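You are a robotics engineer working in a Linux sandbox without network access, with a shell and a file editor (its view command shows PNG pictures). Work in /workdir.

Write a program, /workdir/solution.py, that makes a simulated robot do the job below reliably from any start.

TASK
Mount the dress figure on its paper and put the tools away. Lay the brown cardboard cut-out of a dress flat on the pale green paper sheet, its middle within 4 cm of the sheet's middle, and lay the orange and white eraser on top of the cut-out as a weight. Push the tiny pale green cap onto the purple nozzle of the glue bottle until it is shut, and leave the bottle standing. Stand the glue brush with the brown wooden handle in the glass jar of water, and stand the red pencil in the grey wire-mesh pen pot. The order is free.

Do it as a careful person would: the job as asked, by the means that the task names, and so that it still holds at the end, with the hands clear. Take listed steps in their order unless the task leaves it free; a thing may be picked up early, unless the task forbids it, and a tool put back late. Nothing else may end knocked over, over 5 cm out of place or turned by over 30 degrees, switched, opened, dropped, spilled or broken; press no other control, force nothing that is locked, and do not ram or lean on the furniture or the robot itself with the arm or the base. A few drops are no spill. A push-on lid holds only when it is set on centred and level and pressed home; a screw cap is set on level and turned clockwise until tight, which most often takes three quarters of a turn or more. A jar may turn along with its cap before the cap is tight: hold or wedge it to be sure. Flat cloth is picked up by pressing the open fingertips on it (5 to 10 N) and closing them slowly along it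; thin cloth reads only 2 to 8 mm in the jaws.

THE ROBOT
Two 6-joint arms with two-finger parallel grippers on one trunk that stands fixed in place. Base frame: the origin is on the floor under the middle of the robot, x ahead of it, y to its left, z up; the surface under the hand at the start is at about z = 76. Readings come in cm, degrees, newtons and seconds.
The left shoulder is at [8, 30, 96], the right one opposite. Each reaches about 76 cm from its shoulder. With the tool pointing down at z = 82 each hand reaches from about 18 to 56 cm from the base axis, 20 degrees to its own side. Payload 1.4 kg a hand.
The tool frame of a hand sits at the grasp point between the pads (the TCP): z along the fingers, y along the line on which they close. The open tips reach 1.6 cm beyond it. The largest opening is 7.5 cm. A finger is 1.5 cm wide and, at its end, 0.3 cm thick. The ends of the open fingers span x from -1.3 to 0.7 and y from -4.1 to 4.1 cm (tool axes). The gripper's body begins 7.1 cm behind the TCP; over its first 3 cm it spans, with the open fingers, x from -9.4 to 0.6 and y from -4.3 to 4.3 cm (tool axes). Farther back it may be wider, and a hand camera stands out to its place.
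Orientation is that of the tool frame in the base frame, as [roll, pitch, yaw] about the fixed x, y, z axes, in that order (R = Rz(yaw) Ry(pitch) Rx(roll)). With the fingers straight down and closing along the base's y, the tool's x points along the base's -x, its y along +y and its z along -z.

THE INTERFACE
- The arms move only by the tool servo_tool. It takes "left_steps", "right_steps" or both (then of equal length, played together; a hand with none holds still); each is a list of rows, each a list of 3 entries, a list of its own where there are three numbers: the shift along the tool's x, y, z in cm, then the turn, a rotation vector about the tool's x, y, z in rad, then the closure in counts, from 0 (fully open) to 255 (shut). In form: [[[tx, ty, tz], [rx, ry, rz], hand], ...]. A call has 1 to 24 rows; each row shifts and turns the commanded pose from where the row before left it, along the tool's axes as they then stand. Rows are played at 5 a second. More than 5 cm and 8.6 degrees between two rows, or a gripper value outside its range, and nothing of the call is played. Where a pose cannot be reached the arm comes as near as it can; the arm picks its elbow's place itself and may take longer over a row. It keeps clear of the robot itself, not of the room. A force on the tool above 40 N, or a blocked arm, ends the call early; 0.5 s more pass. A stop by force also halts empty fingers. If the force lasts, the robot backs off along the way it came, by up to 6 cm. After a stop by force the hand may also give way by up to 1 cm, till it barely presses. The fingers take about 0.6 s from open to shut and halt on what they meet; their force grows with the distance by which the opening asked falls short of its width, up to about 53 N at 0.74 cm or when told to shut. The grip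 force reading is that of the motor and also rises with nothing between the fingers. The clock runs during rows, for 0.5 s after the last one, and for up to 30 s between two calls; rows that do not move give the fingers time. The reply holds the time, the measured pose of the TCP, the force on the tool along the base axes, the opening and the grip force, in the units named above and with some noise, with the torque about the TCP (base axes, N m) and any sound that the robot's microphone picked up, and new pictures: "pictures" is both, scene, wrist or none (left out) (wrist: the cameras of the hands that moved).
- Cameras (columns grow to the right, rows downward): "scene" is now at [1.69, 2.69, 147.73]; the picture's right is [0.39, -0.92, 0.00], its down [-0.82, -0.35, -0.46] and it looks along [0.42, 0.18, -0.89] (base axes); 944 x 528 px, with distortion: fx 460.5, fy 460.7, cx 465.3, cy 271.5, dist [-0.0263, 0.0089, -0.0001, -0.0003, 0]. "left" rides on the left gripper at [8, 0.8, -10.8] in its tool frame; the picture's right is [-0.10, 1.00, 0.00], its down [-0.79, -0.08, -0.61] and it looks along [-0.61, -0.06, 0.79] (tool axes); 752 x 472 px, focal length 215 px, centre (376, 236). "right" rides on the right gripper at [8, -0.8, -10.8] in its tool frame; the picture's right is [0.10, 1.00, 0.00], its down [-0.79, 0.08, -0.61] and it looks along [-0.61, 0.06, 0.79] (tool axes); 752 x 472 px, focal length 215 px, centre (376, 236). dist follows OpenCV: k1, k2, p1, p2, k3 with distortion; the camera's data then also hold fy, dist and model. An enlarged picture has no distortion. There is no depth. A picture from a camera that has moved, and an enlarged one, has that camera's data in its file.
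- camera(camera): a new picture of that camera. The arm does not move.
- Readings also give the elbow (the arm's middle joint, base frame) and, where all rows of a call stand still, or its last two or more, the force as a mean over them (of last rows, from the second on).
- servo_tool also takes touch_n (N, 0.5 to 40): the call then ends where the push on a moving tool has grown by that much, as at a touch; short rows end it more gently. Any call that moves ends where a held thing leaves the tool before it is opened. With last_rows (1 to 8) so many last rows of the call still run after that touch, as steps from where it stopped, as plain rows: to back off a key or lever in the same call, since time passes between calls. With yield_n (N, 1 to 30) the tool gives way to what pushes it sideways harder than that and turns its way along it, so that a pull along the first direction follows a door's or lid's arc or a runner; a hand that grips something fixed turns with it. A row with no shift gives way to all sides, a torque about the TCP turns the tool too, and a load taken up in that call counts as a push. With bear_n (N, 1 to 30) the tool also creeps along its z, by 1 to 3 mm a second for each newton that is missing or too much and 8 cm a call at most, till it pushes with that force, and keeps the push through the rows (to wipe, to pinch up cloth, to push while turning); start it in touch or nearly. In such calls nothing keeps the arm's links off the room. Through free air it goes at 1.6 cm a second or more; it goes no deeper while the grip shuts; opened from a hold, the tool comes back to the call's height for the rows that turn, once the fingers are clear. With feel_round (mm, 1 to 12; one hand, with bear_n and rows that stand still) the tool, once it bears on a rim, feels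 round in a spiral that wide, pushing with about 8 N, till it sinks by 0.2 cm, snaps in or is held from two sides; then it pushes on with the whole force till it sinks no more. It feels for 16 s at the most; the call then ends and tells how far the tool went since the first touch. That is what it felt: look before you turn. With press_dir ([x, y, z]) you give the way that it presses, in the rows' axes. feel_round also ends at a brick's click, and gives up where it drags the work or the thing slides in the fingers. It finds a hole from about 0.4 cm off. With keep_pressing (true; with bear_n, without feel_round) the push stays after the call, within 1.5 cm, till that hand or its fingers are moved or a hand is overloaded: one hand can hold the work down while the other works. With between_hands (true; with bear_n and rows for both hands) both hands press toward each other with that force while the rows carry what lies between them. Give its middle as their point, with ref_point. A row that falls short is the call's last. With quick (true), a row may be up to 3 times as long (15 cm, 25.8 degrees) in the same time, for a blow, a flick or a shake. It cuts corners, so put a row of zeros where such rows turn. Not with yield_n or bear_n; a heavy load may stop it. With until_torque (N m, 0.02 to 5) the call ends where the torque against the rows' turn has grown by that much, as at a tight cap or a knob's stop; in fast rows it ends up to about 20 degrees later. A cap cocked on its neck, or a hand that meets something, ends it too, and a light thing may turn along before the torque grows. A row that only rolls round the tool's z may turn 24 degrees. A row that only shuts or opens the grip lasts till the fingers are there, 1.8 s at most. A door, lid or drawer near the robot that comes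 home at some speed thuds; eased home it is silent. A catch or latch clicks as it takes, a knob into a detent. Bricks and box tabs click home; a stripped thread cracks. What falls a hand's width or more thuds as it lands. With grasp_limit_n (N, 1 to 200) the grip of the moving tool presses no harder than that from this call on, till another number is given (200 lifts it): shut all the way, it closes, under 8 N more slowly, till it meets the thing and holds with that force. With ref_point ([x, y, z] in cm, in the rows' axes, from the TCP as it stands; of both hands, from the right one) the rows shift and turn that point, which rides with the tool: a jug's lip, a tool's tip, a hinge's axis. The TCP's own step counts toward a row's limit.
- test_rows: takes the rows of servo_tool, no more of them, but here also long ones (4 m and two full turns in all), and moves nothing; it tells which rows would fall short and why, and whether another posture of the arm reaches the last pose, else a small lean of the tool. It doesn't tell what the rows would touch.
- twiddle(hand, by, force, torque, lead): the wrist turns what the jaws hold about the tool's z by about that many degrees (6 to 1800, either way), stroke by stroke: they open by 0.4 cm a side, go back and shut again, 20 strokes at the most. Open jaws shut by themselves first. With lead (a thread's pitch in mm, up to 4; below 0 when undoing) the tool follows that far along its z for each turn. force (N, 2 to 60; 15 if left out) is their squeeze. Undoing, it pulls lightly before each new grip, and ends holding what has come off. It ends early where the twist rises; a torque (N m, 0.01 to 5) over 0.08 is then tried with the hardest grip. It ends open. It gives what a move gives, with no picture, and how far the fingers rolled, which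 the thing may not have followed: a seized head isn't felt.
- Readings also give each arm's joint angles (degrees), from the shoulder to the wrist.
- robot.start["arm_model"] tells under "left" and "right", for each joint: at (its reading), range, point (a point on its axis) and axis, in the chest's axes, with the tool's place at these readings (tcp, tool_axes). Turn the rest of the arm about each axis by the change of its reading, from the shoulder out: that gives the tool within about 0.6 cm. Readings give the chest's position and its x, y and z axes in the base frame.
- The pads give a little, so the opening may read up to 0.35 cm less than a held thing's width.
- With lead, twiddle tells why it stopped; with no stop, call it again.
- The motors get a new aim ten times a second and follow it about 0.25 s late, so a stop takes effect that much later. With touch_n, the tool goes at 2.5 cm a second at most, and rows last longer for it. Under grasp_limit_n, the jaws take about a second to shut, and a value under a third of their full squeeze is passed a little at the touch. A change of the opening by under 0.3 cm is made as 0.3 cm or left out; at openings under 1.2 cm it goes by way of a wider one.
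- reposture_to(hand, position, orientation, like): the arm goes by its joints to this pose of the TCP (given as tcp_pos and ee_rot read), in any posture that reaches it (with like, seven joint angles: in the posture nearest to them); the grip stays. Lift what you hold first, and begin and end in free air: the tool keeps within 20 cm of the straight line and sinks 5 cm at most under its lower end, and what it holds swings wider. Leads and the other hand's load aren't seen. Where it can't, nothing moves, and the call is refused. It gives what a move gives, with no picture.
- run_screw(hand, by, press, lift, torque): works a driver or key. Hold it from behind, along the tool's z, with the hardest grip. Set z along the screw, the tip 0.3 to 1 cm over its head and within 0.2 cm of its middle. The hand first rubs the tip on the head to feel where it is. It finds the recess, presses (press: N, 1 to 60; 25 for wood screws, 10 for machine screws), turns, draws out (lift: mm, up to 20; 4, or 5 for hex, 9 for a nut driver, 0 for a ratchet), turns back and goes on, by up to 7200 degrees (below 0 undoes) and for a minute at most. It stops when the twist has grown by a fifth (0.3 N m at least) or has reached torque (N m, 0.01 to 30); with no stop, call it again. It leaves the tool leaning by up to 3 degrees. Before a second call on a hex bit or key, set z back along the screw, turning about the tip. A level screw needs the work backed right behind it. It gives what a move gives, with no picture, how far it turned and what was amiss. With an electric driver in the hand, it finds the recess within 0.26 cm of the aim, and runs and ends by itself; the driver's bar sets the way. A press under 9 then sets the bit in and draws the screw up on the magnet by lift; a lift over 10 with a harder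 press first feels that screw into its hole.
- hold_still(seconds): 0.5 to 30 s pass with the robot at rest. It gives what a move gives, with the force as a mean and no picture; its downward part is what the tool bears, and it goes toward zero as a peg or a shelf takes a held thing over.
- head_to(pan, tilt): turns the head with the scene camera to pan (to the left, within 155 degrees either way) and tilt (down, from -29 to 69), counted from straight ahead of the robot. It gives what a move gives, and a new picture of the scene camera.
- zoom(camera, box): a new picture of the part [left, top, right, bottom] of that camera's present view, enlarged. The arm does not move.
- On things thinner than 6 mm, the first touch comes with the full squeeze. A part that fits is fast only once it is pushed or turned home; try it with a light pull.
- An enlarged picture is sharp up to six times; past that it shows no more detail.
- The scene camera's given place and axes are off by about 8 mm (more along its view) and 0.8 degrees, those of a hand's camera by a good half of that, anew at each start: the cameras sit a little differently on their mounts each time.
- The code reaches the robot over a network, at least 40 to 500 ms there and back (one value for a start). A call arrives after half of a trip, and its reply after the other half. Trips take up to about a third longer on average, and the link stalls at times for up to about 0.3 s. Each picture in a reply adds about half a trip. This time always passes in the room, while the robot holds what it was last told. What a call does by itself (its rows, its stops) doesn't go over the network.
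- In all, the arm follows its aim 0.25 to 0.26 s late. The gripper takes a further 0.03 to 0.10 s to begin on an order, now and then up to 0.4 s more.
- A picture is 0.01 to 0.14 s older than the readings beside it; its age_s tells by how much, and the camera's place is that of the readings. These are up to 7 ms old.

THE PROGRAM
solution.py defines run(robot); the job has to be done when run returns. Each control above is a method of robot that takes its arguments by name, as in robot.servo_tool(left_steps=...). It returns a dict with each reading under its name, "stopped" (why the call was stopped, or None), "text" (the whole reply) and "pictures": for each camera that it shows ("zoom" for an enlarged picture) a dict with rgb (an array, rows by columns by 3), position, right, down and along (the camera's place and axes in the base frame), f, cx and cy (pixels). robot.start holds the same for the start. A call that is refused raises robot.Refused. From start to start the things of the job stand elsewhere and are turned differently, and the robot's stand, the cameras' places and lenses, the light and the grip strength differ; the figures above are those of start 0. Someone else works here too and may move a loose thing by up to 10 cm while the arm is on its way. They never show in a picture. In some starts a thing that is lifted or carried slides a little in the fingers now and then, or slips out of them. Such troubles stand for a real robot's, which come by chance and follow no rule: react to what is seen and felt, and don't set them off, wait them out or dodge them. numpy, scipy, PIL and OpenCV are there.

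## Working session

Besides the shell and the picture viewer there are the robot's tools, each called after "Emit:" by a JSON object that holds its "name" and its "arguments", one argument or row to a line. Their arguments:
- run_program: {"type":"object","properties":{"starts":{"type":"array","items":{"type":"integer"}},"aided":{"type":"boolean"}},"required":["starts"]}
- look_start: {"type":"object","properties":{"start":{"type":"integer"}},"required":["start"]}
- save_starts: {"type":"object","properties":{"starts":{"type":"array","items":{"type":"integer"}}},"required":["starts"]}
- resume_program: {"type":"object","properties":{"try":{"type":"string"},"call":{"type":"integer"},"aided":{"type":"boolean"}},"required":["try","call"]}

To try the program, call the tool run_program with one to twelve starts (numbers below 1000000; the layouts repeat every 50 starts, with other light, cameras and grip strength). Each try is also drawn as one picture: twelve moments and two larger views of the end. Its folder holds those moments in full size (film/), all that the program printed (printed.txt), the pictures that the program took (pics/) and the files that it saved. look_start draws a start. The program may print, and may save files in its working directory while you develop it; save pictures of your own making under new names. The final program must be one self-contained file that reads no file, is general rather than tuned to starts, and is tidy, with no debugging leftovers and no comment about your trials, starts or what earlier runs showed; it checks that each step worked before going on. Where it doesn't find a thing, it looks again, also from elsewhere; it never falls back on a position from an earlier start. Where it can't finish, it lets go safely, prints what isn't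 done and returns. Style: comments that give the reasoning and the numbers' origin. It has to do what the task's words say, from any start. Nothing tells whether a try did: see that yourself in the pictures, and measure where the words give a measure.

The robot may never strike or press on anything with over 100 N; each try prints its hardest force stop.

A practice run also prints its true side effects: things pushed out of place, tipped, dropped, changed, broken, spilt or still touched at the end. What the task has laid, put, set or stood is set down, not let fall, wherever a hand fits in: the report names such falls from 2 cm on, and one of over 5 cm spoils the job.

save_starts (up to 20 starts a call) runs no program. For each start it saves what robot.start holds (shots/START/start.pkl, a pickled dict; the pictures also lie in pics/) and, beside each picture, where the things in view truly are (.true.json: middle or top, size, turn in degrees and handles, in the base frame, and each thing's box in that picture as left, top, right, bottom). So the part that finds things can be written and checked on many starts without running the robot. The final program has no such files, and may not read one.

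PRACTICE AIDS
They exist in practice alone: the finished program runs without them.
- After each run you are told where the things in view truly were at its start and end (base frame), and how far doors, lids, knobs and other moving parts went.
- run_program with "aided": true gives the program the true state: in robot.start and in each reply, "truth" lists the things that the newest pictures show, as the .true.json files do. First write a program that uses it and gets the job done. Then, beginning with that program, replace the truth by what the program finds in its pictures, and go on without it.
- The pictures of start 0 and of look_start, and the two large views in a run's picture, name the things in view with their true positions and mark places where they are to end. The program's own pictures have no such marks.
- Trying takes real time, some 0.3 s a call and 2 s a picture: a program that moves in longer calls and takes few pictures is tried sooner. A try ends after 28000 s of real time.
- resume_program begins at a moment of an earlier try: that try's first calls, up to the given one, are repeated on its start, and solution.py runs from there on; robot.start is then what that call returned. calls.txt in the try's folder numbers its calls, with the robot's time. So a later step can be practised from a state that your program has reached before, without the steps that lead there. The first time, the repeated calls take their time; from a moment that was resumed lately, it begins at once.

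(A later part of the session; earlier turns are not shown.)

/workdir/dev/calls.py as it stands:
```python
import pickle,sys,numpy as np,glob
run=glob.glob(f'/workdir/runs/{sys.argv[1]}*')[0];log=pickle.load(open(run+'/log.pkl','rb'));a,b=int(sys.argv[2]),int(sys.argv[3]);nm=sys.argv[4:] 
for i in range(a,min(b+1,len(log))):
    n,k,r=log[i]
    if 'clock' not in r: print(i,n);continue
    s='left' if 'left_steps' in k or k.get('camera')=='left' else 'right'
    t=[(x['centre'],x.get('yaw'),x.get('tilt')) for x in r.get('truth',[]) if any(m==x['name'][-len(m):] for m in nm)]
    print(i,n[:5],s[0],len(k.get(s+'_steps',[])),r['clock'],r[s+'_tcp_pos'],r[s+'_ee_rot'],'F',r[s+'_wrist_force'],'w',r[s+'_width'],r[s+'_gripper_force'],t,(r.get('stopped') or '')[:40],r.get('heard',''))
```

Emit:
{"name": "run_program", "arguments": {
  "starts": [302,303,305,309,313],
  "aided": true
}}

```text
start 302: the program ran to its end; ended at 776 s after 373 calls; force stops 0; side effects: water jar was pushed out of place; green sheet was pushed out of place; picture: runs/024_start302/film.png
truly, at the start (base frame, cm): cardboard dress cut-out middle [40.2, -10.6, 76.2], turned -4.0 degrees; green paper sheet middle [24.0, -7.0, 76.2], its own corners [[13.1, 7.6, 76.1], [13.9, -22.0, 77.0], [34.9, -21.3, 77.4], [34.1, 8.1, 76.1]], 100% lying open; eraser middle [55.2, -9.2, 76.6], turned -154.0 degrees; glue bottle middle [34.3, 11.5, 82.4], turned 172.0 degrees; glue brush middle [43.3, 35.3, 76.6], turned -57.0 degrees; brush water jar middle [55.0, 2.0, 80.4], turned -17.0 degrees; pencil middle [41.0, 20.0, 76.4], turned 30.0 degrees; pen pot middle [60.5, 14.3, 80.9], turned -143.0 degrees; masking tape roll middle [55.0, 40.0, 76.9], turned -90.0 degrees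; glue bottle cap middle [28.0, 15.0, 77.1], turned -90.0 degrees; rolled paper rose middle [47.0, -48.5, 76.6], turned -90.0 degrees; rolled paper rose middle [53.5, -47.5, 76.6], turned -90.0 degrees; rolled paper rose middle [51.5, -52.5, 76.6], turned -90.0 degrees; photo frame middle [67.6, 31.6, 76.5], turned -90.0 degrees; wooden star middle [59.6, -52.6, 76.2], turned -50.0 degrees; ruler middle [71.5, -30.0, 76.1], turned -91.0 degrees
truly, at the end (base frame, cm): cardboard dress cut-out middle [52.0, -10.4, 76.3], turned -109.0 degrees; green paper sheet middle [38.3, -18.4, 78.4], its own corners [[46.0, -3.2, 76.0], [28.6, -15.4, 89.6], [37.9, -26.8, 81.9], [54.5, -22.4, 76.0]], 73% lying open; eraser middle [39.0, -26.9, 77.1], turned -131.0 degrees; glue bottle middle [34.3, 11.5, 82.4], turned 172.0 degrees; glue brush middle [54.2, 1.3, 84.3], turned 103.0 degrees; brush water jar middle [53.9, 3.3, 80.4], turned -47.0 degrees; pencil middle [61.5, 13.0, 83.6], turned -56.0 degrees; pen pot middle [60.5, 14.3, 80.9], turned -143.0 degrees; cardboard base middle [24.9, 64.8, 76.5], turned 0.0 degrees; lake photo middle [46.5, 66.5, 76.1], its own corners [[41.3, 69.1, 76.0], [42.1, 62.7, 76.0], [51.7, 63.9, 76.0], [50.9, 70.3, 76.0]], 100% lying open; rolled paper rose middle [47.0, -48.5, 76.6], turned -90.0 degrees; poppies photo middle [47.5, 76.0, 76.2], its own corners [[43.2, 79.9, 76.0], [42.2, 73.6, 76.0], [51.8, 72.1, 76.0], [52.8, 78.4, 76.0]], 100% lying open; rolled paper rose middle [51.5, -52.5, 76.6], turned -90.0 degrees
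truly, parts that move: glue gun switch slides from 0 (shut) to 7 (open) mm: 0 at the start, 0 to 0 on the way, 0 at the end; glue gun stand turns from 0 (shut) to 95 (open) degrees: 0.2 at the start, 0.2 to 0.2 on the way, 0.2 at the end; glue gun trigger slides from 0 (shut) to 11 (open) mm: -0 at the start, -0 to -0 on the way, -0 at the end; glue stick in the gun slides from 0 (shut) to 52 (open) mm: 0 at the start, 0 to 0 on the way, 0 at the end; printer print key slides from 0 (shut) to 2 (open) mm: -0 at the start, -0 to -0 on the way, -0 at the end; printer power key slides from 0 (shut) to 2 (open) mm: -0 at the start, -0 to -0 on the way, -0 at the end; printer lid turns from 0 (shut) to 105 (open) degrees: -0 at the start, -0 to -0 on the way, -0 at the end
Looking again: the jaws did not close on the cut-out
Looking again: this hold does not take the eraser to its place
Looking again: the cut-out is not where it was
Looking again: the pencil is not to be seen from above
Not done: lay the cut-out on the sheet; lay the eraser on the cut-out

start 303: the program ran to its end; ended at 804 s after 367 calls; force stops 0; side effects: none; picture: runs/024_start303/film.png
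truly, at the start (base frame, cm): cardboard dress cut-out middle [48.1, -21.2, 76.2], turned 75.0 degrees; green paper sheet middle [24.0, -17.0, 76.2], its own corners [[13.1, -2.4, 76.1], [13.9, -32.0, 77.0], [34.9, -31.3, 77.4], [34.1, -1.9, 76.1]], 100% lying open; eraser middle [53.4, -13.1, 76.6], turned -179.0 degrees; glue bottle middle [25.7, 10.7, 82.4], turned -63.0 degrees; glue brush middle [22.4, 19.8, 76.6], turned 12.0 degrees; brush water jar middle [58.6, -0.2, 80.4], turned -27.0 degrees; pencil middle [46.5, 18.0, 76.4], turned -90.0 degrees; pen pot middle [48.1, -1.4, 80.9], turned 6.0 degrees; masking tape roll middle [55.0, 30.0, 76.9], turned -90.0 degrees; lake photo middle [46.5, 56.5, 76.1], its own corners [[41.3, 59.1, 76.0], [42.1, 52.7, 76.0], [51.7, 53.9, 76.0], [50.9, 60.3, 76.0]], 100% lying open; glue bottle cap middle [28.0, 5.0, 77.1], turned -90.0 degrees; cardboard strut middle [60.0, 51.0, 76.2], turned -102.0 degrees; cardboard base middle [24.9, 54.8, 76.5], turned 0.0 degrees; photo frame middle [67.6, 21.6, 76.5], turned -90.0 degrees; rolled paper rose middle [47.0, -58.5, 76.6], turned -90.0 degrees; rolled paper rose middle [53.5, -57.5, 76.6], turned -90.0 degrees
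truly, at the end (base frame, cm): cardboard dress cut-out middle [24.0, -17.3, 76.2], turned 160.0 degrees; green paper sheet middle [24.0, -16.9, 76.1], its own corners [[13.2, -2.4, 76.1], [13.9, -31.9, 77.1], [34.9, -31.3, 77.4], [34.2, -1.8, 76.2]], 100% lying open; eraser middle [24.4, -17.3, 76.9], turned -91.0 degrees; glue bottle middle [25.7, 10.7, 82.4], turned -64.0 degrees; glue brush middle [59.0, -2.2, 84.3], turned 110.0 degrees; brush water jar middle [58.6, -0.2, 80.4], turned -27.0 degrees; pencil middle [48.4, -3.0, 83.5], turned 89.0 degrees; pen pot middle [48.1, -1.4, 80.9], turned 6.0 degrees; cardboard base middle [24.9, 54.8, 76.5], turned 0.0 degrees; lake photo middle [46.5, 56.5, 76.1], its own corners [[41.3, 59.1, 76.0], [42.1, 52.7, 76.0], [51.7, 53.9, 76.0], [50.9, 60.3, 76.0]], 100% lying open; rolled paper rose middle [47.0, -58.5, 76.6], turned -90.0 degrees; poppies photo middle [47.5, 66.0, 76.2], its own corners [[43.2, 69.9, 76.0], [42.2, 63.6, 76.0], [51.8, 62.1, 76.0], [52.8, 68.4, 76.0]], 100% lying open; rolled paper rose middle [51.5, -62.5, 76.6], turned -90.0 degrees
truly, parts that move: printer power key slides from 0 (shut) to 2 (open) mm: -0 at the start, -0 to -0 on the way, -0 at the end; printer print key slides from 0 (shut) to 2 (open) mm: -0 at the start, -0 to -0 on the way, -0 at the end; glue gun stand turns from 0 (shut) to 95 (open) degrees: 0.2 at the start, 0.2 to 0.2 on the way, 0.2 at the end; glue gun switch slides from 0 (shut) to 7 (open) mm: 0 at the start, 0 to 0 on the way, 0 at the end; glue stick in the gun slides from 0 (shut) to 52 (open) mm: 0 at the start, 0 to 0 on the way, 0 at the end; printer lid turns from 0 (shut) to 105 (open) degrees: -0 at the start, -0 to -0 on the way, -0 at the end
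Done: all five steps are checked.

start 305: the program ran to its end; ended at 374 s after 196 calls; force stops 0; side effects: none; picture: runs/024_start305/film.png
truly, at the start (base frame, cm): cardboard dress cut-out middle [58.2, -20.2, 76.2], turned 36.0 degrees; green paper sheet middle [29.0, -12.0, 76.2], its own corners [[18.1, 2.6, 76.1], [18.9, -27.0, 77.0], [39.9, -26.3, 77.4], [39.1, 3.1, 76.1]], 100% lying open; eraser middle [57.5, -6.3, 76.6], turned -9.0 degrees; glue bottle middle [43.4, 3.9, 82.4], turned 162.0 degrees; glue brush middle [31.2, 37.5, 76.6], turned -131.0 degrees; brush water jar middle [45.0, 12.0, 80.4], turned -162.0 degrees; pencil middle [31.8, 19.3, 76.4], turned -9.0 degrees; pen pot middle [65.8, 8.9, 80.9], turned 68.0 degrees; masking tape roll middle [60.0, 35.0, 76.9], turned -90.0 degrees; glue bottle cap middle [33.0, 10.0, 77.1], turned -90.0 degrees; rolled paper rose middle [52.0, -53.5, 76.6], turned -90.0 degrees; rolled paper rose middle [58.5, -52.5, 76.6], turned -90.0 degrees; cardboard base middle [29.9, 59.8, 76.5], turned 0.0 degrees; rolled paper rose middle [56.5, -57.5, 76.6], turned -90.0 degrees; photo frame middle [72.6, 26.6, 76.5], turned -90.0 degrees; lake photo middle [51.5, 61.5, 76.1], its own corners [[46.3, 64.1, 76.0], [47.1, 57.7, 76.0], [56.7, 58.9, 76.0], [55.9, 65.3, 76.0]], 100% lying open
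truly, at the end (base frame, cm): cardboard dress cut-out middle [28.5, -11.6, 76.2], turned -79.0 degrees; green paper sheet middle [29.0, -12.0, 76.2], its own corners [[18.2, 2.6, 76.1], [18.7, -26.9, 77.0], [39.7, -26.4, 77.4], [39.2, 3.0, 76.1]], 100% lying open; eraser middle [27.1, -11.0, 76.9], turned 131.0 degrees; glue bottle middle [43.4, 3.9, 82.4], turned 162.0 degrees; glue brush middle [46.9, 10.8, 84.6], turned 148.0 degrees; brush water jar middle [45.0, 12.0, 80.4], turned -162.0 degrees; pencil middle [66.9, 7.7, 83.6], turned -41.0 degrees; pen pot middle [65.8, 8.9, 80.9], turned 68.0 degrees; cardboard base middle [29.9, 59.8, 76.5], turned 0.0 degrees; lake photo middle [51.5, 61.5, 76.1], its own corners [[46.3, 64.1, 76.0], [47.1, 57.7, 76.0], [56.7, 58.9, 76.0], [55.9, 65.3, 76.0]], 100% lying open; rolled paper rose middle [52.0, -53.5, 76.6], turned -90.0 degrees
truly, parts that move: glue gun stand turns from 0 (shut) to 95 (open) degrees: 0.2 at the start, 0.2 to 0.2 on the way, 0.2 at the end; printer power key slides from 0 (shut) to 2 (open) mm: -0 at the start, -0 to -0 on the way, -0 at the end; printer lid turns from 0 (shut) to 105 (open) degrees: -0 at the start, -0 to -0 on the way, -0 at the end; printer print key slides from 0 (shut) to 2 (open) mm: -0 at the start, -0 to -0 on the way, -0 at the end
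Done: all five steps are checked.

start 309: the program ran to its end; ended at 376 s after 213 calls; force stops 0; side effects: none; picture: runs/024_start309/film.png
truly, at the start (base frame, cm): cardboard dress cut-out middle [42.3, -10.6, 76.2], turned -7.0 degrees; green paper sheet middle [24.0, -12.0, 76.2], its own corners [[13.1, 2.6, 76.1], [13.9, -27.0, 77.0], [34.9, -26.3, 77.4], [34.1, 3.1, 76.1]], 100% lying open; eraser middle [52.7, -15.1, 76.6], turned 5.0 degrees; glue bottle middle [38.8, 7.3, 82.4], turned -106.0 degrees; glue brush middle [23.6, 21.4, 76.6], turned 95.0 degrees; brush water jar middle [56.2, 1.9, 80.4], turned 90.0 degrees; pencil middle [39.0, 31.3, 76.4], turned 92.0 degrees; pen pot middle [46.1, 19.3, 80.9], turned -7.0 degrees; masking tape roll middle [55.0, 35.0, 76.9], turned -90.0 degrees; glue bottle cap middle [28.0, 10.0, 77.1], turned -90.0 degrees; rolled paper rose middle [47.0, -53.5, 76.6], turned -90.0 degrees; rolled paper rose middle [53.5, -52.5, 76.6], turned -90.0 degrees; photo frame middle [67.6, 26.6, 76.5], turned -90.0 degrees; rolled paper rose middle [51.5, -57.5, 76.6], turned -90.0 degrees; wooden star middle [61.0, -52.2, 76.2], turned -80.0 degrees; ruler middle [71.5, -35.0, 76.1], turned -91.0 degrees
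truly, at the end (base frame, cm): cardboard dress cut-out middle [22.1, -12.3, 76.2], turned -31.0 degrees; green paper sheet middle [22.6, -11.4, 76.1], its own corners [[11.5, 3.0, 76.1], [12.7, -26.5, 77.0], [33.7, -25.5, 77.4], [32.5, 3.9, 76.1]], 100% lying open; eraser middle [22.0, -11.3, 76.9], turned 72.0 degrees; glue bottle middle [38.8, 7.3, 82.4], turned -107.0 degrees; glue brush middle [56.4, -0.1, 84.3], turned 106.0 degrees; brush water jar middle [56.2, 1.9, 80.4], turned 90.0 degrees; pencil middle [46.3, 17.7, 83.6], turned -77.0 degrees; pen pot middle [46.1, 19.3, 80.9], turned -7.0 degrees; cardboard base middle [24.9, 59.8, 76.5], turned 0.0 degrees; lake photo middle [46.5, 61.5, 76.1], its own corners [[41.3, 64.1, 76.0], [42.1, 57.7, 76.0], [51.7, 58.9, 76.0], [50.9, 65.3, 76.0]], 100% lying open; rolled paper rose middle [47.0, -53.5, 76.6], turned -90.0 degrees; poppies photo middle [47.5, 71.0, 76.2], its own corners [[43.2, 74.9, 76.0], [42.2, 68.6, 76.0], [51.8, 67.1, 76.0], [52.8, 73.4, 76.0]], 100% lying open; rolled paper rose middle [51.5, -57.5, 76.6], turned -90.0 degrees
truly, parts that move: glue gun switch slides from 0 (shut) to 7 (open) mm: 0 at the start, 0 to 0 on the way, 0 at the end; printer power key slides from 0 (shut) to 2 (open) mm: -0 at the start, -0 to -0 on the way, -0 at the end; glue gun stand turns from 0 (shut) to 95 (open) degrees: 0.2 at the start, 0.2 to 0.2 on the way, 0.2 at the end; printer print key slides from 0 (shut) to 2 (open) mm: -0 at the start, -0 to -0 on the way, -0 at the end; glue stick in the gun slides from 0 (shut) to 52 (open) mm: 0 at the start, 0 to 0 on the way, 0 at the end
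Done: all five steps are checked.

start 313: the program ran to its end; ended at 350 s after 176 calls; force stops 0; side effects: none; picture: runs/024_start313/film.png
truly, at the start (base frame, cm): cardboard dress cut-out middle [52.1, -25.3, 76.2], turned -92.0 degrees; green paper sheet middle [29.0, -12.0, 76.2], its own corners [[18.1, 2.6, 76.1], [18.9, -27.0, 77.0], [39.9, -26.3, 77.4], [39.1, 3.1, 76.1]], 100% lying open; eraser middle [59.9, -5.7, 76.6], turned -130.0 degrees; glue bottle middle [41.4, 11.1, 82.4], turned -81.0 degrees; glue brush middle [45.2, 39.6, 76.6], turned -105.0 degrees; brush water jar middle [48.9, -1.2, 80.4], turned -44.0 degrees; pencil middle [30.3, 19.9, 76.4], turned -124.0 degrees; pen pot middle [52.0, 18.0, 80.9], turned -95.0 degrees; glue bottle cap middle [33.0, 10.0, 77.1], turned -90.0 degrees; masking tape roll middle [60.0, 35.0, 76.9], turned -90.0 degrees; rolled paper rose middle [52.0, -53.5, 76.6], turned -90.0 degrees; rolled paper rose middle [58.5, -52.5, 76.6], turned -90.0 degrees; cardboard base middle [29.9, 59.8, 76.5], turned 0.0 degrees; rolled paper rose middle [56.5, -57.5, 76.6], turned -90.0 degrees; photo frame middle [72.6, 26.6, 76.5], turned -90.0 degrees; lake photo middle [51.5, 61.5, 76.1], its own corners [[46.3, 64.1, 76.0], [47.1, 57.7, 76.0], [56.7, 58.9, 76.0], [55.9, 65.3, 76.0]], 100% lying open
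truly, at the end (base frame, cm): cardboard dress cut-out middle [29.2, -11.7, 76.2], turned 140.0 degrees; green paper sheet middle [28.9, -11.9, 76.1], its own corners [[18.2, 2.7, 76.1], [18.7, -26.9, 77.0], [39.7, -26.4, 77.4], [39.2, 3.1, 76.2]], 100% lying open; eraser middle [29.5, -12.8, 76.9], turned -69.0 degrees; glue bottle middle [41.3, 11.1, 82.4], turned -81.0 degrees; glue brush middle [48.7, -3.2, 84.3], turned 79.0 degrees; brush water jar middle [48.9, -1.2, 80.4], turned -44.0 degrees; pencil middle [52.4, 16.5, 83.5], turned 105.0 degrees; pen pot middle [52.0, 18.0, 80.9], turned -95.0 degrees; cardboard base middle [29.9, 59.8, 76.5], turned 0.0 degrees; lake photo middle [51.5, 61.5, 76.1], its own corners [[46.3, 64.1, 76.0], [47.1, 57.7, 76.0], [56.7, 58.9, 76.0], [55.9, 65.3, 76.0]], 100% lying open; rolled paper rose middle [52.0, -53.5, 76.6], turned -90.0 degrees
truly, parts that move: glue gun switch slides from 0 (shut) to 7 (open) mm: 0 at the start, 0 to 0 on the way, 0 at the end; glue gun stand turns from 0 (shut) to 95 (open) degrees: 0.2 at the start, 0.2 to 0.2 on the way, 0.2 at the end; printer print key slides from 0 (shut) to 2 (open) mm: -0 at the start, -0 to -0 on the way, -0 at the end; printer power key slides from 0 (shut) to 2 (open) mm: -0 at the start, -0 to -0 on the way, -0 at the end
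Done: all five steps are checked.
```

```bash
cd /workdir; cut -c1-200 runs/024_start302/debug.txt | sed -n 10,75p; for s in 302 303 305 309 313; do n=$(grep -m2 lift_off runs/024_start$s/debug.txt | cut -d' ' -f1); echo "== $s $n"; for k in $n; do python3 dev/calls.py 024_start$s $((k-4)) $((k+2)) cut-out sheet | cut -c1-210; done; done
```

```text
21  plan MountFigure cut-out 0.0 right
25    spot cut-out hand True 0.92/0.93 [39.88 -9.91 76.  ] ([40.2, -10.6, 76.2], -4.0, 0)
25   measure cut-out True
30 lifted cut-out r tilt0 w3.06 bel [ 39.88 -10.16  80.23] true ([40.2, -10.7, 80.4], -4.0, 0) tgt (array([23.84, -7.16, 76.  ]), ([24.0, -7.0, 76.2], None, None))
32    remains sheet 1.01
32   measure sheet True
32 over cut-out r tilt0 w3.06 bel [23.67 -7.14 79.95] true ([24.0, -7.6, 80.0], -31.0, 1) tgt (array([23.84, -7.16, 76.  ]), ([24.0, -7.0, 76.2], None, None))
37    remains sheet 1.01
40 REPICK
43    spot sheet 1 True 0.61/0.59 [23.09 -6.88 76.  ] ([23.2, -6.7, 76.2], None, None)
43    spot cut-out 1 True 0.92/0.86 [23.66 -7.53 76.05] ([23.8, -7.6, 76.3], -33.0, 0)
43  plan MountFigure cut-out 0.0 right
47    spot cut-out hand True 0.90/0.92 [23.47 -7.19 76.05] ([23.8, -7.6, 76.3], -33.0, 0)
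47   measure cut-out True
51   lift_off [25.1  -4.67 78.18]
52 Looking again: the jaws did not close on the cut-out
58    spot cut-out 1 True 0.95/0.90 [24.61 -7.71 76.  ] ([24.7, -7.8, 76.3], -30.0, 1)
58  plan MountFigure cut-out 0.0 right
62    spot cut-out hand True 0.89/0.91 [24.46 -7.26 76.  ] ([24.7, -7.8, 76.3], -30.0, 1)
62   measure cut-out True
66   lift_off [25.91 -4.77 78.07]
68 lifted cut-out r tilt0 w3.08 bel [24.62 -7.12 79.98] true ([24.8, -7.7, 80.4], -31.0, 2) tgt (array([23.09, -6.88, 76.  ]), ([23.4, -7.0, 78.2], None, None))
70    remains sheet nan
70   measure sheet False
71   make_way [ 41.55  -0.85 101.52]
72    spot sheet 1 True 0.78/0.75 [37.56 -6.94 76.  ] ([37.8, -7.1, 76.4], None, None)
74    remains sheet 1.02
74   measure sheet True
74 over cut-out r tilt0 w3.08 bel [37.72 -6.9  80.13] true ([37.7, -7.1, 80.7], -92.0, 2) tgt (array([37.56, -6.94, 76.  ]), ([37.8, -7.1, 76.4], None, None))
80    remains sheet 0.99
85    spot sheet 1 True 0.99/0.97 [37.84 -7.22 76.  ] ([37.7, -7.2, 76.3], None, None)
85    spot cut-out 1 True 0.94/0.89 [37.99 -6.89 76.  ] ([38.0, -7.0, 76.5], -92.0, 2)
85    spot eraser 1 True 0.58/0.44 [56.   -8.35 76.6 ] ([55.2, -9.2, 76.6], -154.0, 0)
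85  plan WeighDown eraser 0.7 right
90    spot eraser hand True 0.83/0.79 [56.02 -8.33 76.6 ] ([55.2, -9.2, 76.6], -154.0, 0)
90   measure eraser True
96 lifted eraser r tilt19 w2.19 bel [56.11 -8.42 80.66] true ([55.2, -9.4, 80.6], -154.0, 1) tgt (array([37.99, -6.89, 76.  ]), ([38.8, -6.9, 76.9], -96.0, 10))
99    spot cut-out hand False 0.13/0.09 [37.8 -9.1 76. ] ([37.9, -1.5, 76.2], -126.0, 0)
100    remains cut-out nan
100   measure cut-out False
101   make_way [ 52.58 -18.01  94.45]
102    spot cut-out 1 True 0.94/0.86 [49.85 -1.21 76.  ] ([50.0, -1.4, 76.3], -131.0, 3)
102 Looking again: this hold does not take the eraser to its place
104 over eraser r tilt19 w2.16 bel [ 45.82 -32.08  80.52] true ([45.3, -31.2, 80.6], 120.0, 1) tgt None
113    spot sheet 1 True 0.59/0.31 [ 40.31 -16.19  76.  ] ([40.8, -16.1, 77.4], None, None)
113    spot cut-out 1 True 0.94/0.87 [54.1  -3.71 76.  ] ([54.3, -4.1, 76.2], -88.0, 0)
113    spot eraser 1 True 0.79/0.60 [ 46.08 -33.05  76.6 ] ([45.0, -32.0, 77.1], 129.0, 30)
113  drag cut-out 7.5 right [[-8.48  5.52 -0.11]]
113  plan MountFigure cut-out inf None
117    spot cut-out hand True 0.98/0.97 [54.14 -3.45 76.  ] ([54.3, -4.1, 76.2], -88.0, 0)
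117   measure cut-out True
129    spot jar 1 True 0.67/0.54 [53.52  3.35 76.  ] ([53.9, 3.3, 80.4], -47.0, 0)
129    spot sheet 1 True 0.80/0.58 [ 39.75 -16.09  76.  ] ([39.7, -16.4, 77.2], None, None)
129    spot cut-out 1 True 0.94/0.86 [49.79 -0.9  76.  ] ([50.0, -1.1, 76.2], -96.0, 0)
129  drag cut-out 6.7 left [[ 4.97 -9.34  0.  ]]
129  plan MountFigure cut-out inf None
133    spot cut-out hand True 0.62/0.57 [49.98 -0.86 76.  ] ([50.0, -1.1, 76.2], -96.0, 0)
133   measure cut-out True
143    spot sheet 1 True 0.71/0.45 [ 39.69 -17.28  76.  ] ([39.9, -17.4, 77.2], None, None)
143    spot cut-out 1 True 0.94/0.87 [51.03 -8.81 76.  ] ([51.1, -9.0, 76.2], -107.0, 1)
143    spot eraser 1 True 0.73/0.59 [ 46.05 -33.7   76.6 ] ([44.5, -32.8, 76.6], 149.0, 0)
143  plan MountFigure cut-out 0.2 right
146    spot cut-out hand True 0.97/0.96 [50.92 -8.51 76.  ] ([51.1, -9.0, 76.2], -107.0, 1)
146   measure cut-out True
152   lift_off [45.55 -7.15 78.02]
154 lifted cut-out r tilt0 w1.22 bel [50.65 -8.53 79.99] true ([50.9, -9.1, 80.2], -106.0, 1) tgt (array([ 39.69, -17.28,  76.  ]), ([39.9, -17.4, 77.2], None, None))
== 302 51
66
47 camera
48 servo r 4 97.1 [25.43, -4.77, 79.68] [-179.8, -0.8, -122.4] F [0.0, -1.0, 1.8] w 4.97 0.1 [([23.8, -7.6, 76.3], -33.0, 0), ([23.2, -6.7, 76.2], None, None)]  
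49 servo r 8 99.4 [25.54, -4.81, 77.9] [-179.7, -0.7, -122.2] F [0.8, -0.1, 6.4] w 4.97 0.0 [([23.8, -7.6, 76.3], -32.0, 0), ([23.2, -6.7, 76.1], None, None)]  
50 servo r 4 100.9 [25.49, -4.78, 77.92] [-179.7, -0.7, -122.1] F [-1.9, -2.5, 4.0] w 4.97 0.1 [([23.8, -7.6, 76.3], -32.0, 0), ([23.2, -6.7, 76.1], None, None)]  
51 servo r 3 102.3 [25.55, -4.79, 78.14] [-179.8, -0.9, -122.2] F [0.5, -0.5, -1.1] w 4.97 0.0 [([23.8, -7.6, 76.3], -33.0, 0), ([23.2, -6.7, 76.2], None, None)]  
52 servo r 4 106.6 [25.57, -4.65, 78.2] [-179.9, -0.7, -122.2] F [0.4, 0.7, -0.6] w 0.0 13.9 [([24.8, -7.9, 76.2], -30.0, 0), ([23.3, -6.8, 76.1], None, None)]  
53 servo r 1 107.7 [25.58, -4.66, 78.2] [-179.9, -0.7, -122.2] F [0.2, 0.0, -0.8] w 1.31 0.0 [([24.8, -7.9, 76.2], -30.0, 0), ([23.3, -6.8, 76.1], None, None)]  
62 camera
63 servo r 4 128.7 [26.24, -4.84, 79.54] [-180.0, -0.8, -119.4] F [-2.0, -3.4, 1.7] w 4.99 0.2 [([24.7, -7.8, 76.3], -30.0, 1), ([23.2, -6.7, 76.1], None, None)]  
64 servo r 8 131.0 [26.44, -4.8, 77.89] [-179.8, -0.6, -119.3] F [1.1, 1.3, 7.2] w 4.99 0.2 [([24.9, -7.7, 76.7], -32.0, 4), ([23.2, -6.7, 76.3], None, None)]  
65 servo r 4 132.6 [26.42, -4.78, 77.9] [179.9, -0.6, -119.4] F [-3.3, -3.2, 3.9] w 4.99 0.2 [([24.9, -7.7, 76.7], -32.0, 5), ([23.2, -6.7, 76.3], None, None)]  
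66 servo r 3 133.9 [26.36, -4.89, 78.03] [179.9, -0.9, -119.4] F [-0.1, 0.4, -2.0] w 4.99 0.2 [([24.9, -7.7, 76.7], -32.0, 4), ([23.2, -6.7, 76.3], None, None)]  
67 servo r 4 136.7 [26.48, -4.75, 78.15] [179.9, -0.7, -119.6] F [0.0, 0.4, -0.6] w 3.08 14.9 [([24.8, -7.7, 76.5], -31.0, 2), ([23.2, -6.7, 76.2], None, None)]  
68 servo r 5 138.4 [26.44, -4.75, 82.04] [-179.7, -0.6, -119.3] F [2.0, 2.2, -3.2] w 3.08 14.8 [([24.8, -7.7, 80.4], -31.0, 2), ([23.4, -7.0, 78.2], None, None)]  
== 303 109
105 camera
106 servo r 5 243.4 [25.48, -11.53, 79.48] [178.7, 1.3, -111.2] F [0.5, -1.0, 2.1] w 5.02 0.0 [([24.2, -17.4, 76.3], 161.0, 1), ([24.0, -17.0, 76.2], None, None)]  
107 servo r 9 246.0 [25.52, -11.48, 77.6] [178.5, 1.2, -111.4] F [-0.4, -1.9, 6.3] w 5.02 0.1 [([24.2, -17.4, 76.2], 161.0, 1), ([24.0, -17.0, 76.1], None, None)]  
108 servo r 4 247.7 [25.49, -11.44, 77.62] [178.4, 1.2, -111.3] F [-1.4, -3.5, 3.9] w 5.02 0.0 [([24.2, -17.4, 76.2], 161.0, 1), ([24.0, -17.0, 76.1], None, None)]  
109 servo r 3 249.2 [25.47, -11.48, 77.78] [178.3, 0.9, -111.3] F [0.2, -0.1, -2.9] w 5.02 0.1 [([24.2, -17.4, 76.3], 161.0, 0), ([24.0, -17.0, 76.1], None, None)]  
110 servo r 4 253.5 [25.49, -11.44, 77.82] [178.2, 1.0, -111.3] F [-0.1, -1.2, -0.9] w 1.21 16.2 [([24.0, -17.3, 76.3], 160.0, 1), ([24.0, -17.0, 76.2], None, None)]  
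111 servo r 6 255.5 [25.6, -11.38, 82.0] [178.6, 1.3, -111.4] F [-2.5, -1.5, -3.0] w 1.21 15.9 [([24.1, -17.1, 80.4], 160.0, 1), ([24.0, -17.0, 76.2], None, None)]  
== 305 51
47 camera
48 servo l 4 101.0 [31.38, -13.14, 79.56] [-179.0, 1.4, -174.8] F [0.5, -0.3, 1.9] w 5.0 0.0 [([28.6, -12.2, 76.3], -90.0, 1), ([28.9, -12.0, 76.2], None, None)]  
49 servo l 8 103.2 [31.39, -13.16, 77.99] [-178.9, 1.5, -175.2] F [3.5, -4.9, 7.4] w 4.98 0.1 [([28.6, -12.2, 76.2], -90.0, 1), ([29.0, -12.0, 76.2], None, None)]  
50 servo l 4 104.7 [31.47, -13.08, 78.0] [-178.9, 1.5, -175.1] F [3.4, -3.6, 4.8] w 5.0 0.0 [([28.6, -12.2, 76.2], -90.0, 1), ([29.0, -12.0, 76.2], None, None)]  
51 servo l 3 105.9 [31.49, -13.03, 78.32] [-179.0, 1.4, -175.0] F [1.5, -1.7, -0.5] w 5.0 0.0 [([28.6, -12.2, 76.3], -90.0, 1), ([29.0, -12.0, 76.2], None, None)]  
52 servo l 4 108.7 [31.55, -13.17, 78.27] [-178.7, 1.8, -175.0] F [2.0, -3.4, 0.0] w 3.02 15.4 [([28.8, -12.2, 76.2], -90.0, 0), ([29.0, -12.0, 76.2], None, None)]  
53 servo l 5 110.4 [31.29, -13.13, 82.0] [-179.1, 1.4, -175.2] F [-4.6, 4.6, -0.8] w 3.02 14.4 [([28.6, -12.1, 80.0], -90.0, 0), ([29.0, -12.0, 76.2], None, None)]  
== 309 91
87 servo r 3 161.4 [24.64, -10.26, 77.74] [175.7, -1.5, -117.6] F [1.9, 1.1, -1.2] w 4.98 0.0 [([23.2, -12.4, 76.3], -30.0, 0), ([23.4, -11.6, 76.1], None, None)]  
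88 servo r 3 162.5 [24.62, -10.24, 77.75] [175.7, -1.5, -117.6] F [0.9, 1.2, -1.6] w 4.98 0.0 [([23.2, -12.4, 76.3], -30.0, 0), ([23.4, -11.6, 76.1], None, None)]  
89 servo r 3 163.7 [24.63, -10.26, 77.75] [175.7, -1.5, -117.6] F [1.5, -0.1, -1.4] w 4.98 0.2 [([23.2, -12.4, 76.3], -30.0, 0), ([23.4, -11.6, 76.1], None, None)]  
90 servo r 3 164.9 [24.61, -10.24, 77.76] [175.7, -1.5, -117.6] F [0.4, -0.8, -1.9] w 4.98 0.0 [([23.2, -12.4, 76.3], -30.0, 0), ([23.4, -11.6, 76.1], None, None)]  
91 servo r 3 166.1 [24.6, -10.28, 77.78] [175.7, -1.6, -117.6] F [-1.1, -1.4, -1.1] w 4.98 0.1 [([23.2, -12.4, 76.3], -30.0, 0), ([23.3, -11.6, 76.2], None, None)]  
92 servo r 4 168.6 [24.68, -10.25, 77.85] [175.7, -1.4, -117.8] F [-0.1, -0.3, -0.1] w 3.02 16.7 [([23.2, -12.6, 76.3], -29.0, 0), ([23.3, -11.6, 76.2], None, None)]  
93 servo r 6 170.4 [24.65, -10.12, 81.74] [175.6, -1.5, -117.7] F [1.2, 1.5, -2.2] w 3.02 16.6 [([23.2, -12.5, 80.1], -29.0, 0), ([23.3, -11.6, 76.2], None, None)]  
== 313 51
47 servo r 5 101.6 [29.92, -14.37, 79.5] [-178.7, -0.1, -60.0] F [-0.5, 0.8, 1.3] w 5.02 0.0 [([28.9, -11.9, 76.3], -150.0, 1), ([29.0, -12.0, 76.1], None, None)]  
48 servo r 3 102.9 [30.03, -14.2, 79.52] [-178.2, -0.2, -59.9] F [-0.1, -0.1, 0.2] w 5.02 0.0 [([28.9, -11.9, 76.3], -150.0, 1), ([29.0, -12.0, 76.1], None, None)]  
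49 servo r 8 105.2 [29.93, -14.36, 77.78] [-178.6, 0.0, -60.1] F [-1.8, -0.8, 7.8] w 5.0 0.1 [([28.9, -11.9, 76.2], -150.0, 0), ([29.0, -12.0, 76.1], None, None)]  
50 servo r 4 106.7 [29.88, -14.34, 77.8] [-178.7, 0.1, -60.1] F [0.4, 0.2, 4.9] w 5.0 0.1 [([28.9, -12.0, 76.2], -150.0, 0), ([29.0, -12.0, 76.1], None, None)]  
51 servo r 3 108.1 [29.82, -14.39, 77.94] [-178.8, -0.1, -60.0] F [1.0, 0.6, -2.3] w 5.02 0.0 [([28.9, -12.0, 76.3], -150.0, 0), ([29.0, -12.0, 76.1], None, None)]  
52 servo r 4 111.0 [29.83, -14.26, 78.0] [-178.6, 0.0, -60.1] F [1.5, 1.3, 0.8] w 3.04 15.6 [([28.4, -11.8, 76.3], -150.0, 1), ([29.0, -11.9, 76.2], None, None)]  
53 servo r 6 112.9 [29.93, -14.41, 82.07] [-178.4, -0.1, -59.9] F [-0.6, -0.2, -2.1] w 3.04 15.4 [([28.4, -11.8, 80.4], -149.0, 1), ([29.0, -12.0, 76.2], None, None)]  
```

```bash
cd /workdir; cut -c1-200 runs/024_start303/debug.txt | head -60; python3 dev/judge.py 024
```

```text
21    spot bottle 11 True 0.75/0.57 [24.72  9.92 76.  ] ([25.7, 10.7, 82.4], -63.0, 0)
21    spot pot 11 True 0.76/0.71 [47.25 -1.98 76.  ] ([48.1, -1.4, 80.9], 6.0, 0)
21    spot jar 11 True 0.69/0.60 [57.75 -0.8  76.  ] ([58.6, -0.2, 80.4], -27.0, 0)
21    spot sheet 11 True 0.59/0.54 [ 23.   -17.56  76.  ] ([24.0, -17.0, 76.2], None, None)
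21    spot cut-out 11 True 0.95/0.91 [ 46.89 -21.91  76.  ] ([48.1, -21.2, 76.2], 75.0, 0)
21    spot eraser 11 True 0.85/0.75 [ 53.45 -13.75  76.6 ] ([53.4, -13.1, 76.6], -179.0, 0)
21    spot pencil 11 True 0.99/0.98 [45.78 16.91 76.4 ] ([46.5, 18.0, 76.4], -90.0, 0)
21    spot brush 11 False 0.65/0.44 [ 71.22 -40.97  76.6 ] ([22.4, 19.8, 76.6], 12.0, 1)
21    spot brush 11 False 0.65/0.44 [ 71.22 -40.97  76.6 ] ([22.4, 19.8, 76.6], 12.0, 1)
21    spot cap 11 True 0.92/0.78 [27.09  4.51 76.  ] 0.72/0.59 [73.64 24.02 76.75] ([28.0, 5.0, 77.1], -90.0, 0)
39    spot brush 11 False 0.65/0.60 [21.56 19.25 76.6 ] ([22.4, 19.8, 76.6], 12.0, 1)
39    spot brush 11 False 0.57/0.39 [ 71.94 -40.22  76.6 ] ([22.4, 19.8, 76.6], 12.0, 1)
39  plan MountFigure cut-out 0.5 right
42    spot cut-out hand True 0.76/0.76 [ 46.89 -21.84  76.  ] ([48.1, -21.2, 76.2], 75.0, 0)
42   measure cut-out True
47 lifted cut-out r tilt0 w1.23 bel [ 46.74 -21.79  80.35] true ([47.9, -21.2, 80.3], 75.0, 1) tgt (array([ 23.  , -17.56,  76.  ]), ([24.0, -17.0, 76.2], None, None))
50    remains sheet nan
50   measure sheet False
51   make_way [32.73 -5.27 99.83]
52    spot sheet 1 True 0.59/0.57 [ 23.03 -17.72  76.  ] ([24.0, -17.0, 76.2], None, None)
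54    remains sheet nan
54   measure sheet False
54 over cut-out r tilt0 w1.21 bel [ 23.01 -17.81  80.07] true ([24.2, -17.3, 80.2], 160.0, 1) tgt (array([ 23.03, -17.72,  76.  ]), ([24.0, -17.0, 76.2], None, None))
59    remains sheet nan
62 REPICK
65    spot sheet 1 True 0.61/0.59 [ 22.94 -17.72  76.  ] ([24.0, -17.0, 76.2], None, None)
65    spot cut-out 1 True 0.93/0.87 [ 23.14 -18.06  76.05] ([24.2, -17.4, 76.3], 161.0, 1)
83    spot brush 11 False 0.63/0.41 [ 71.94 -39.41  76.6 ] ([22.4, 19.8, 76.6], 12.0, 1)
83    spot brush 11 False 0.63/0.43 [ 72.   -40.06  76.6 ] ([22.4, 19.8, 76.6], 12.0, 1)
101    spot brush 11 False 0.71/0.60 [21.53 19.28 76.6 ] ([22.4, 19.8, 76.6], 12.0, 1)
101    spot brush 11 False 0.70/0.60 [21.53 19.28 76.6 ] ([22.4, 19.8, 76.6], 12.0, 1)
101  plan MountFigure cut-out 0.2 right
105    spot cut-out hand True 0.79/0.79 [ 22.96 -17.83  76.05] ([24.2, -17.4, 76.3], 161.0, 1)
105   measure cut-out True
109   lift_off [ 24.84 -12.36  77.95]
111 lifted cut-out r tilt0 w1.21 bel [ 23.01 -17.68  80.19] true ([24.1, -17.1, 80.4], 160.0, 1) tgt (array([ 22.94, -17.72,  76.  ]), ([24.0, -17.0, 76.2], None, None))
113    remains sheet nan
113   measure sheet False
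114   make_way [ 32.5   -5.67 100.16]
115    spot sheet 1 True 0.60/0.58 [ 23.03 -17.72  76.  ] ([24.0, -17.0, 76.2], None, None)
117    remains sheet nan
117   measure sheet False
117 over cut-out r tilt1 w1.21 bel [ 22.96 -17.7   79.96] true ([24.1, -17.2, 80.2], 160.0, 0) tgt (array([ 23.03, -17.72,  76.  ]), ([24.0, -17.0, 76.2], None, None))
123    remains sheet nan
129    spot sheet 1 True 0.61/0.59 [ 23.06 -17.69  76.  ] ([24.0, -16.9, 76.2], None, None)
129    spot cut-out 1 True 0.93/0.86 [ 23.03 -17.94  76.05] ([24.1, -17.3, 76.3], 160.0, 1)
147    spot brush 11 False 0.59/0.43 [ 72.  -40.   76.6] ([22.4, 19.8, 76.6], 12.0, 1)
147    spot brush 11 False 0.53/0.36 [ 68.78 -38.12  76.6 ] ([22.4, 19.8, 76.6], 12.0, 1)
165    spot brush 11 False 0.59/0.40 [ 71.03 -39.56  76.6 ] ([22.4, 19.8, 76.6], 12.0, 1)
165    spot brush 11 False 0.63/0.40 [ 71.22 -41.56  76.6 ] ([22.4, 19.8, 76.6], 12.0, 1)
165  plan WeighDown eraser 1.6 right
169    spot eraser hand True 0.90/0.75 [ 53.47 -13.65  76.6 ] ([53.4, -13.1, 76.6], -179.0, 0)
169   measure eraser True
175 lifted eraser r tilt14 w2.2 bel [ 53.35 -13.53  80.45] true ([53.3, -13.0, 80.3], -179.0, 0) tgt (array([ 23.03, -17.94,  76.05]), ([24.1, -17.3, 76.3], 160.0, 1))
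179    spot cut-out hand True 0.72/0.69 [ 22.73 -17.83  76.05] ([24.1, -17.3, 76.3], 160.0, 1)
179   measure cut-out True
179 over eraser r tilt14 w2.2 bel [ 23.36 -17.03  80.72] true ([24.6, -17.5, 80.7], -90.0, 0) tgt (array([ 22.73, -17.83,  76.05]), ([24.1, -17.3, 76.3], 160.0, 1))
185    remains cut-out 1.16
191    spot eraser 1 True 0.89/0.72 [ 23.25 -16.91  76.95] ([24.4, -17.3, 76.9], -91.0, 0)
209    spot brush 11 False 0.69/0.60 [21.75 19.28 76.6 ] ([22.4, 19.8, 76.6], 12.0, 1)
024_start302 fig 15.9 t2 er [ -6.9 -19.8] y68 m-19.2 t10 snap True pencil z[76.3, 90.9] brush z[76.2, 92.5] {'sheet': 18.3, 'jar': 1.7} F18 []
024_start303 fig 0.4 t0 er [-0.1  0.4] y19 m2.5 t0 snap True pencil z[76.2, 90.8] brush z[76.2, 92.5] {} F18 []
024_start305 fig 0.6 t0 er [-1.3  0.9] y-60 m2.3 t0 snap True pencil z[76.3, 91.0] brush z[76.1, 93.0] {} F18 []
024_start309 fig 1.0 t0 er [0.8 0.6] y13 m1.8 t0 snap True pencil z[76.3, 90.9] brush z[76.2, 92.5] {'sheet': 1.5} F17 []
024_start313 fig 0.4 t0 er [0.6 0.9] y61 m1.6 t0 snap True pencil z[76.3, 90.7] brush z[76.2, 92.4] {} F16 []
```

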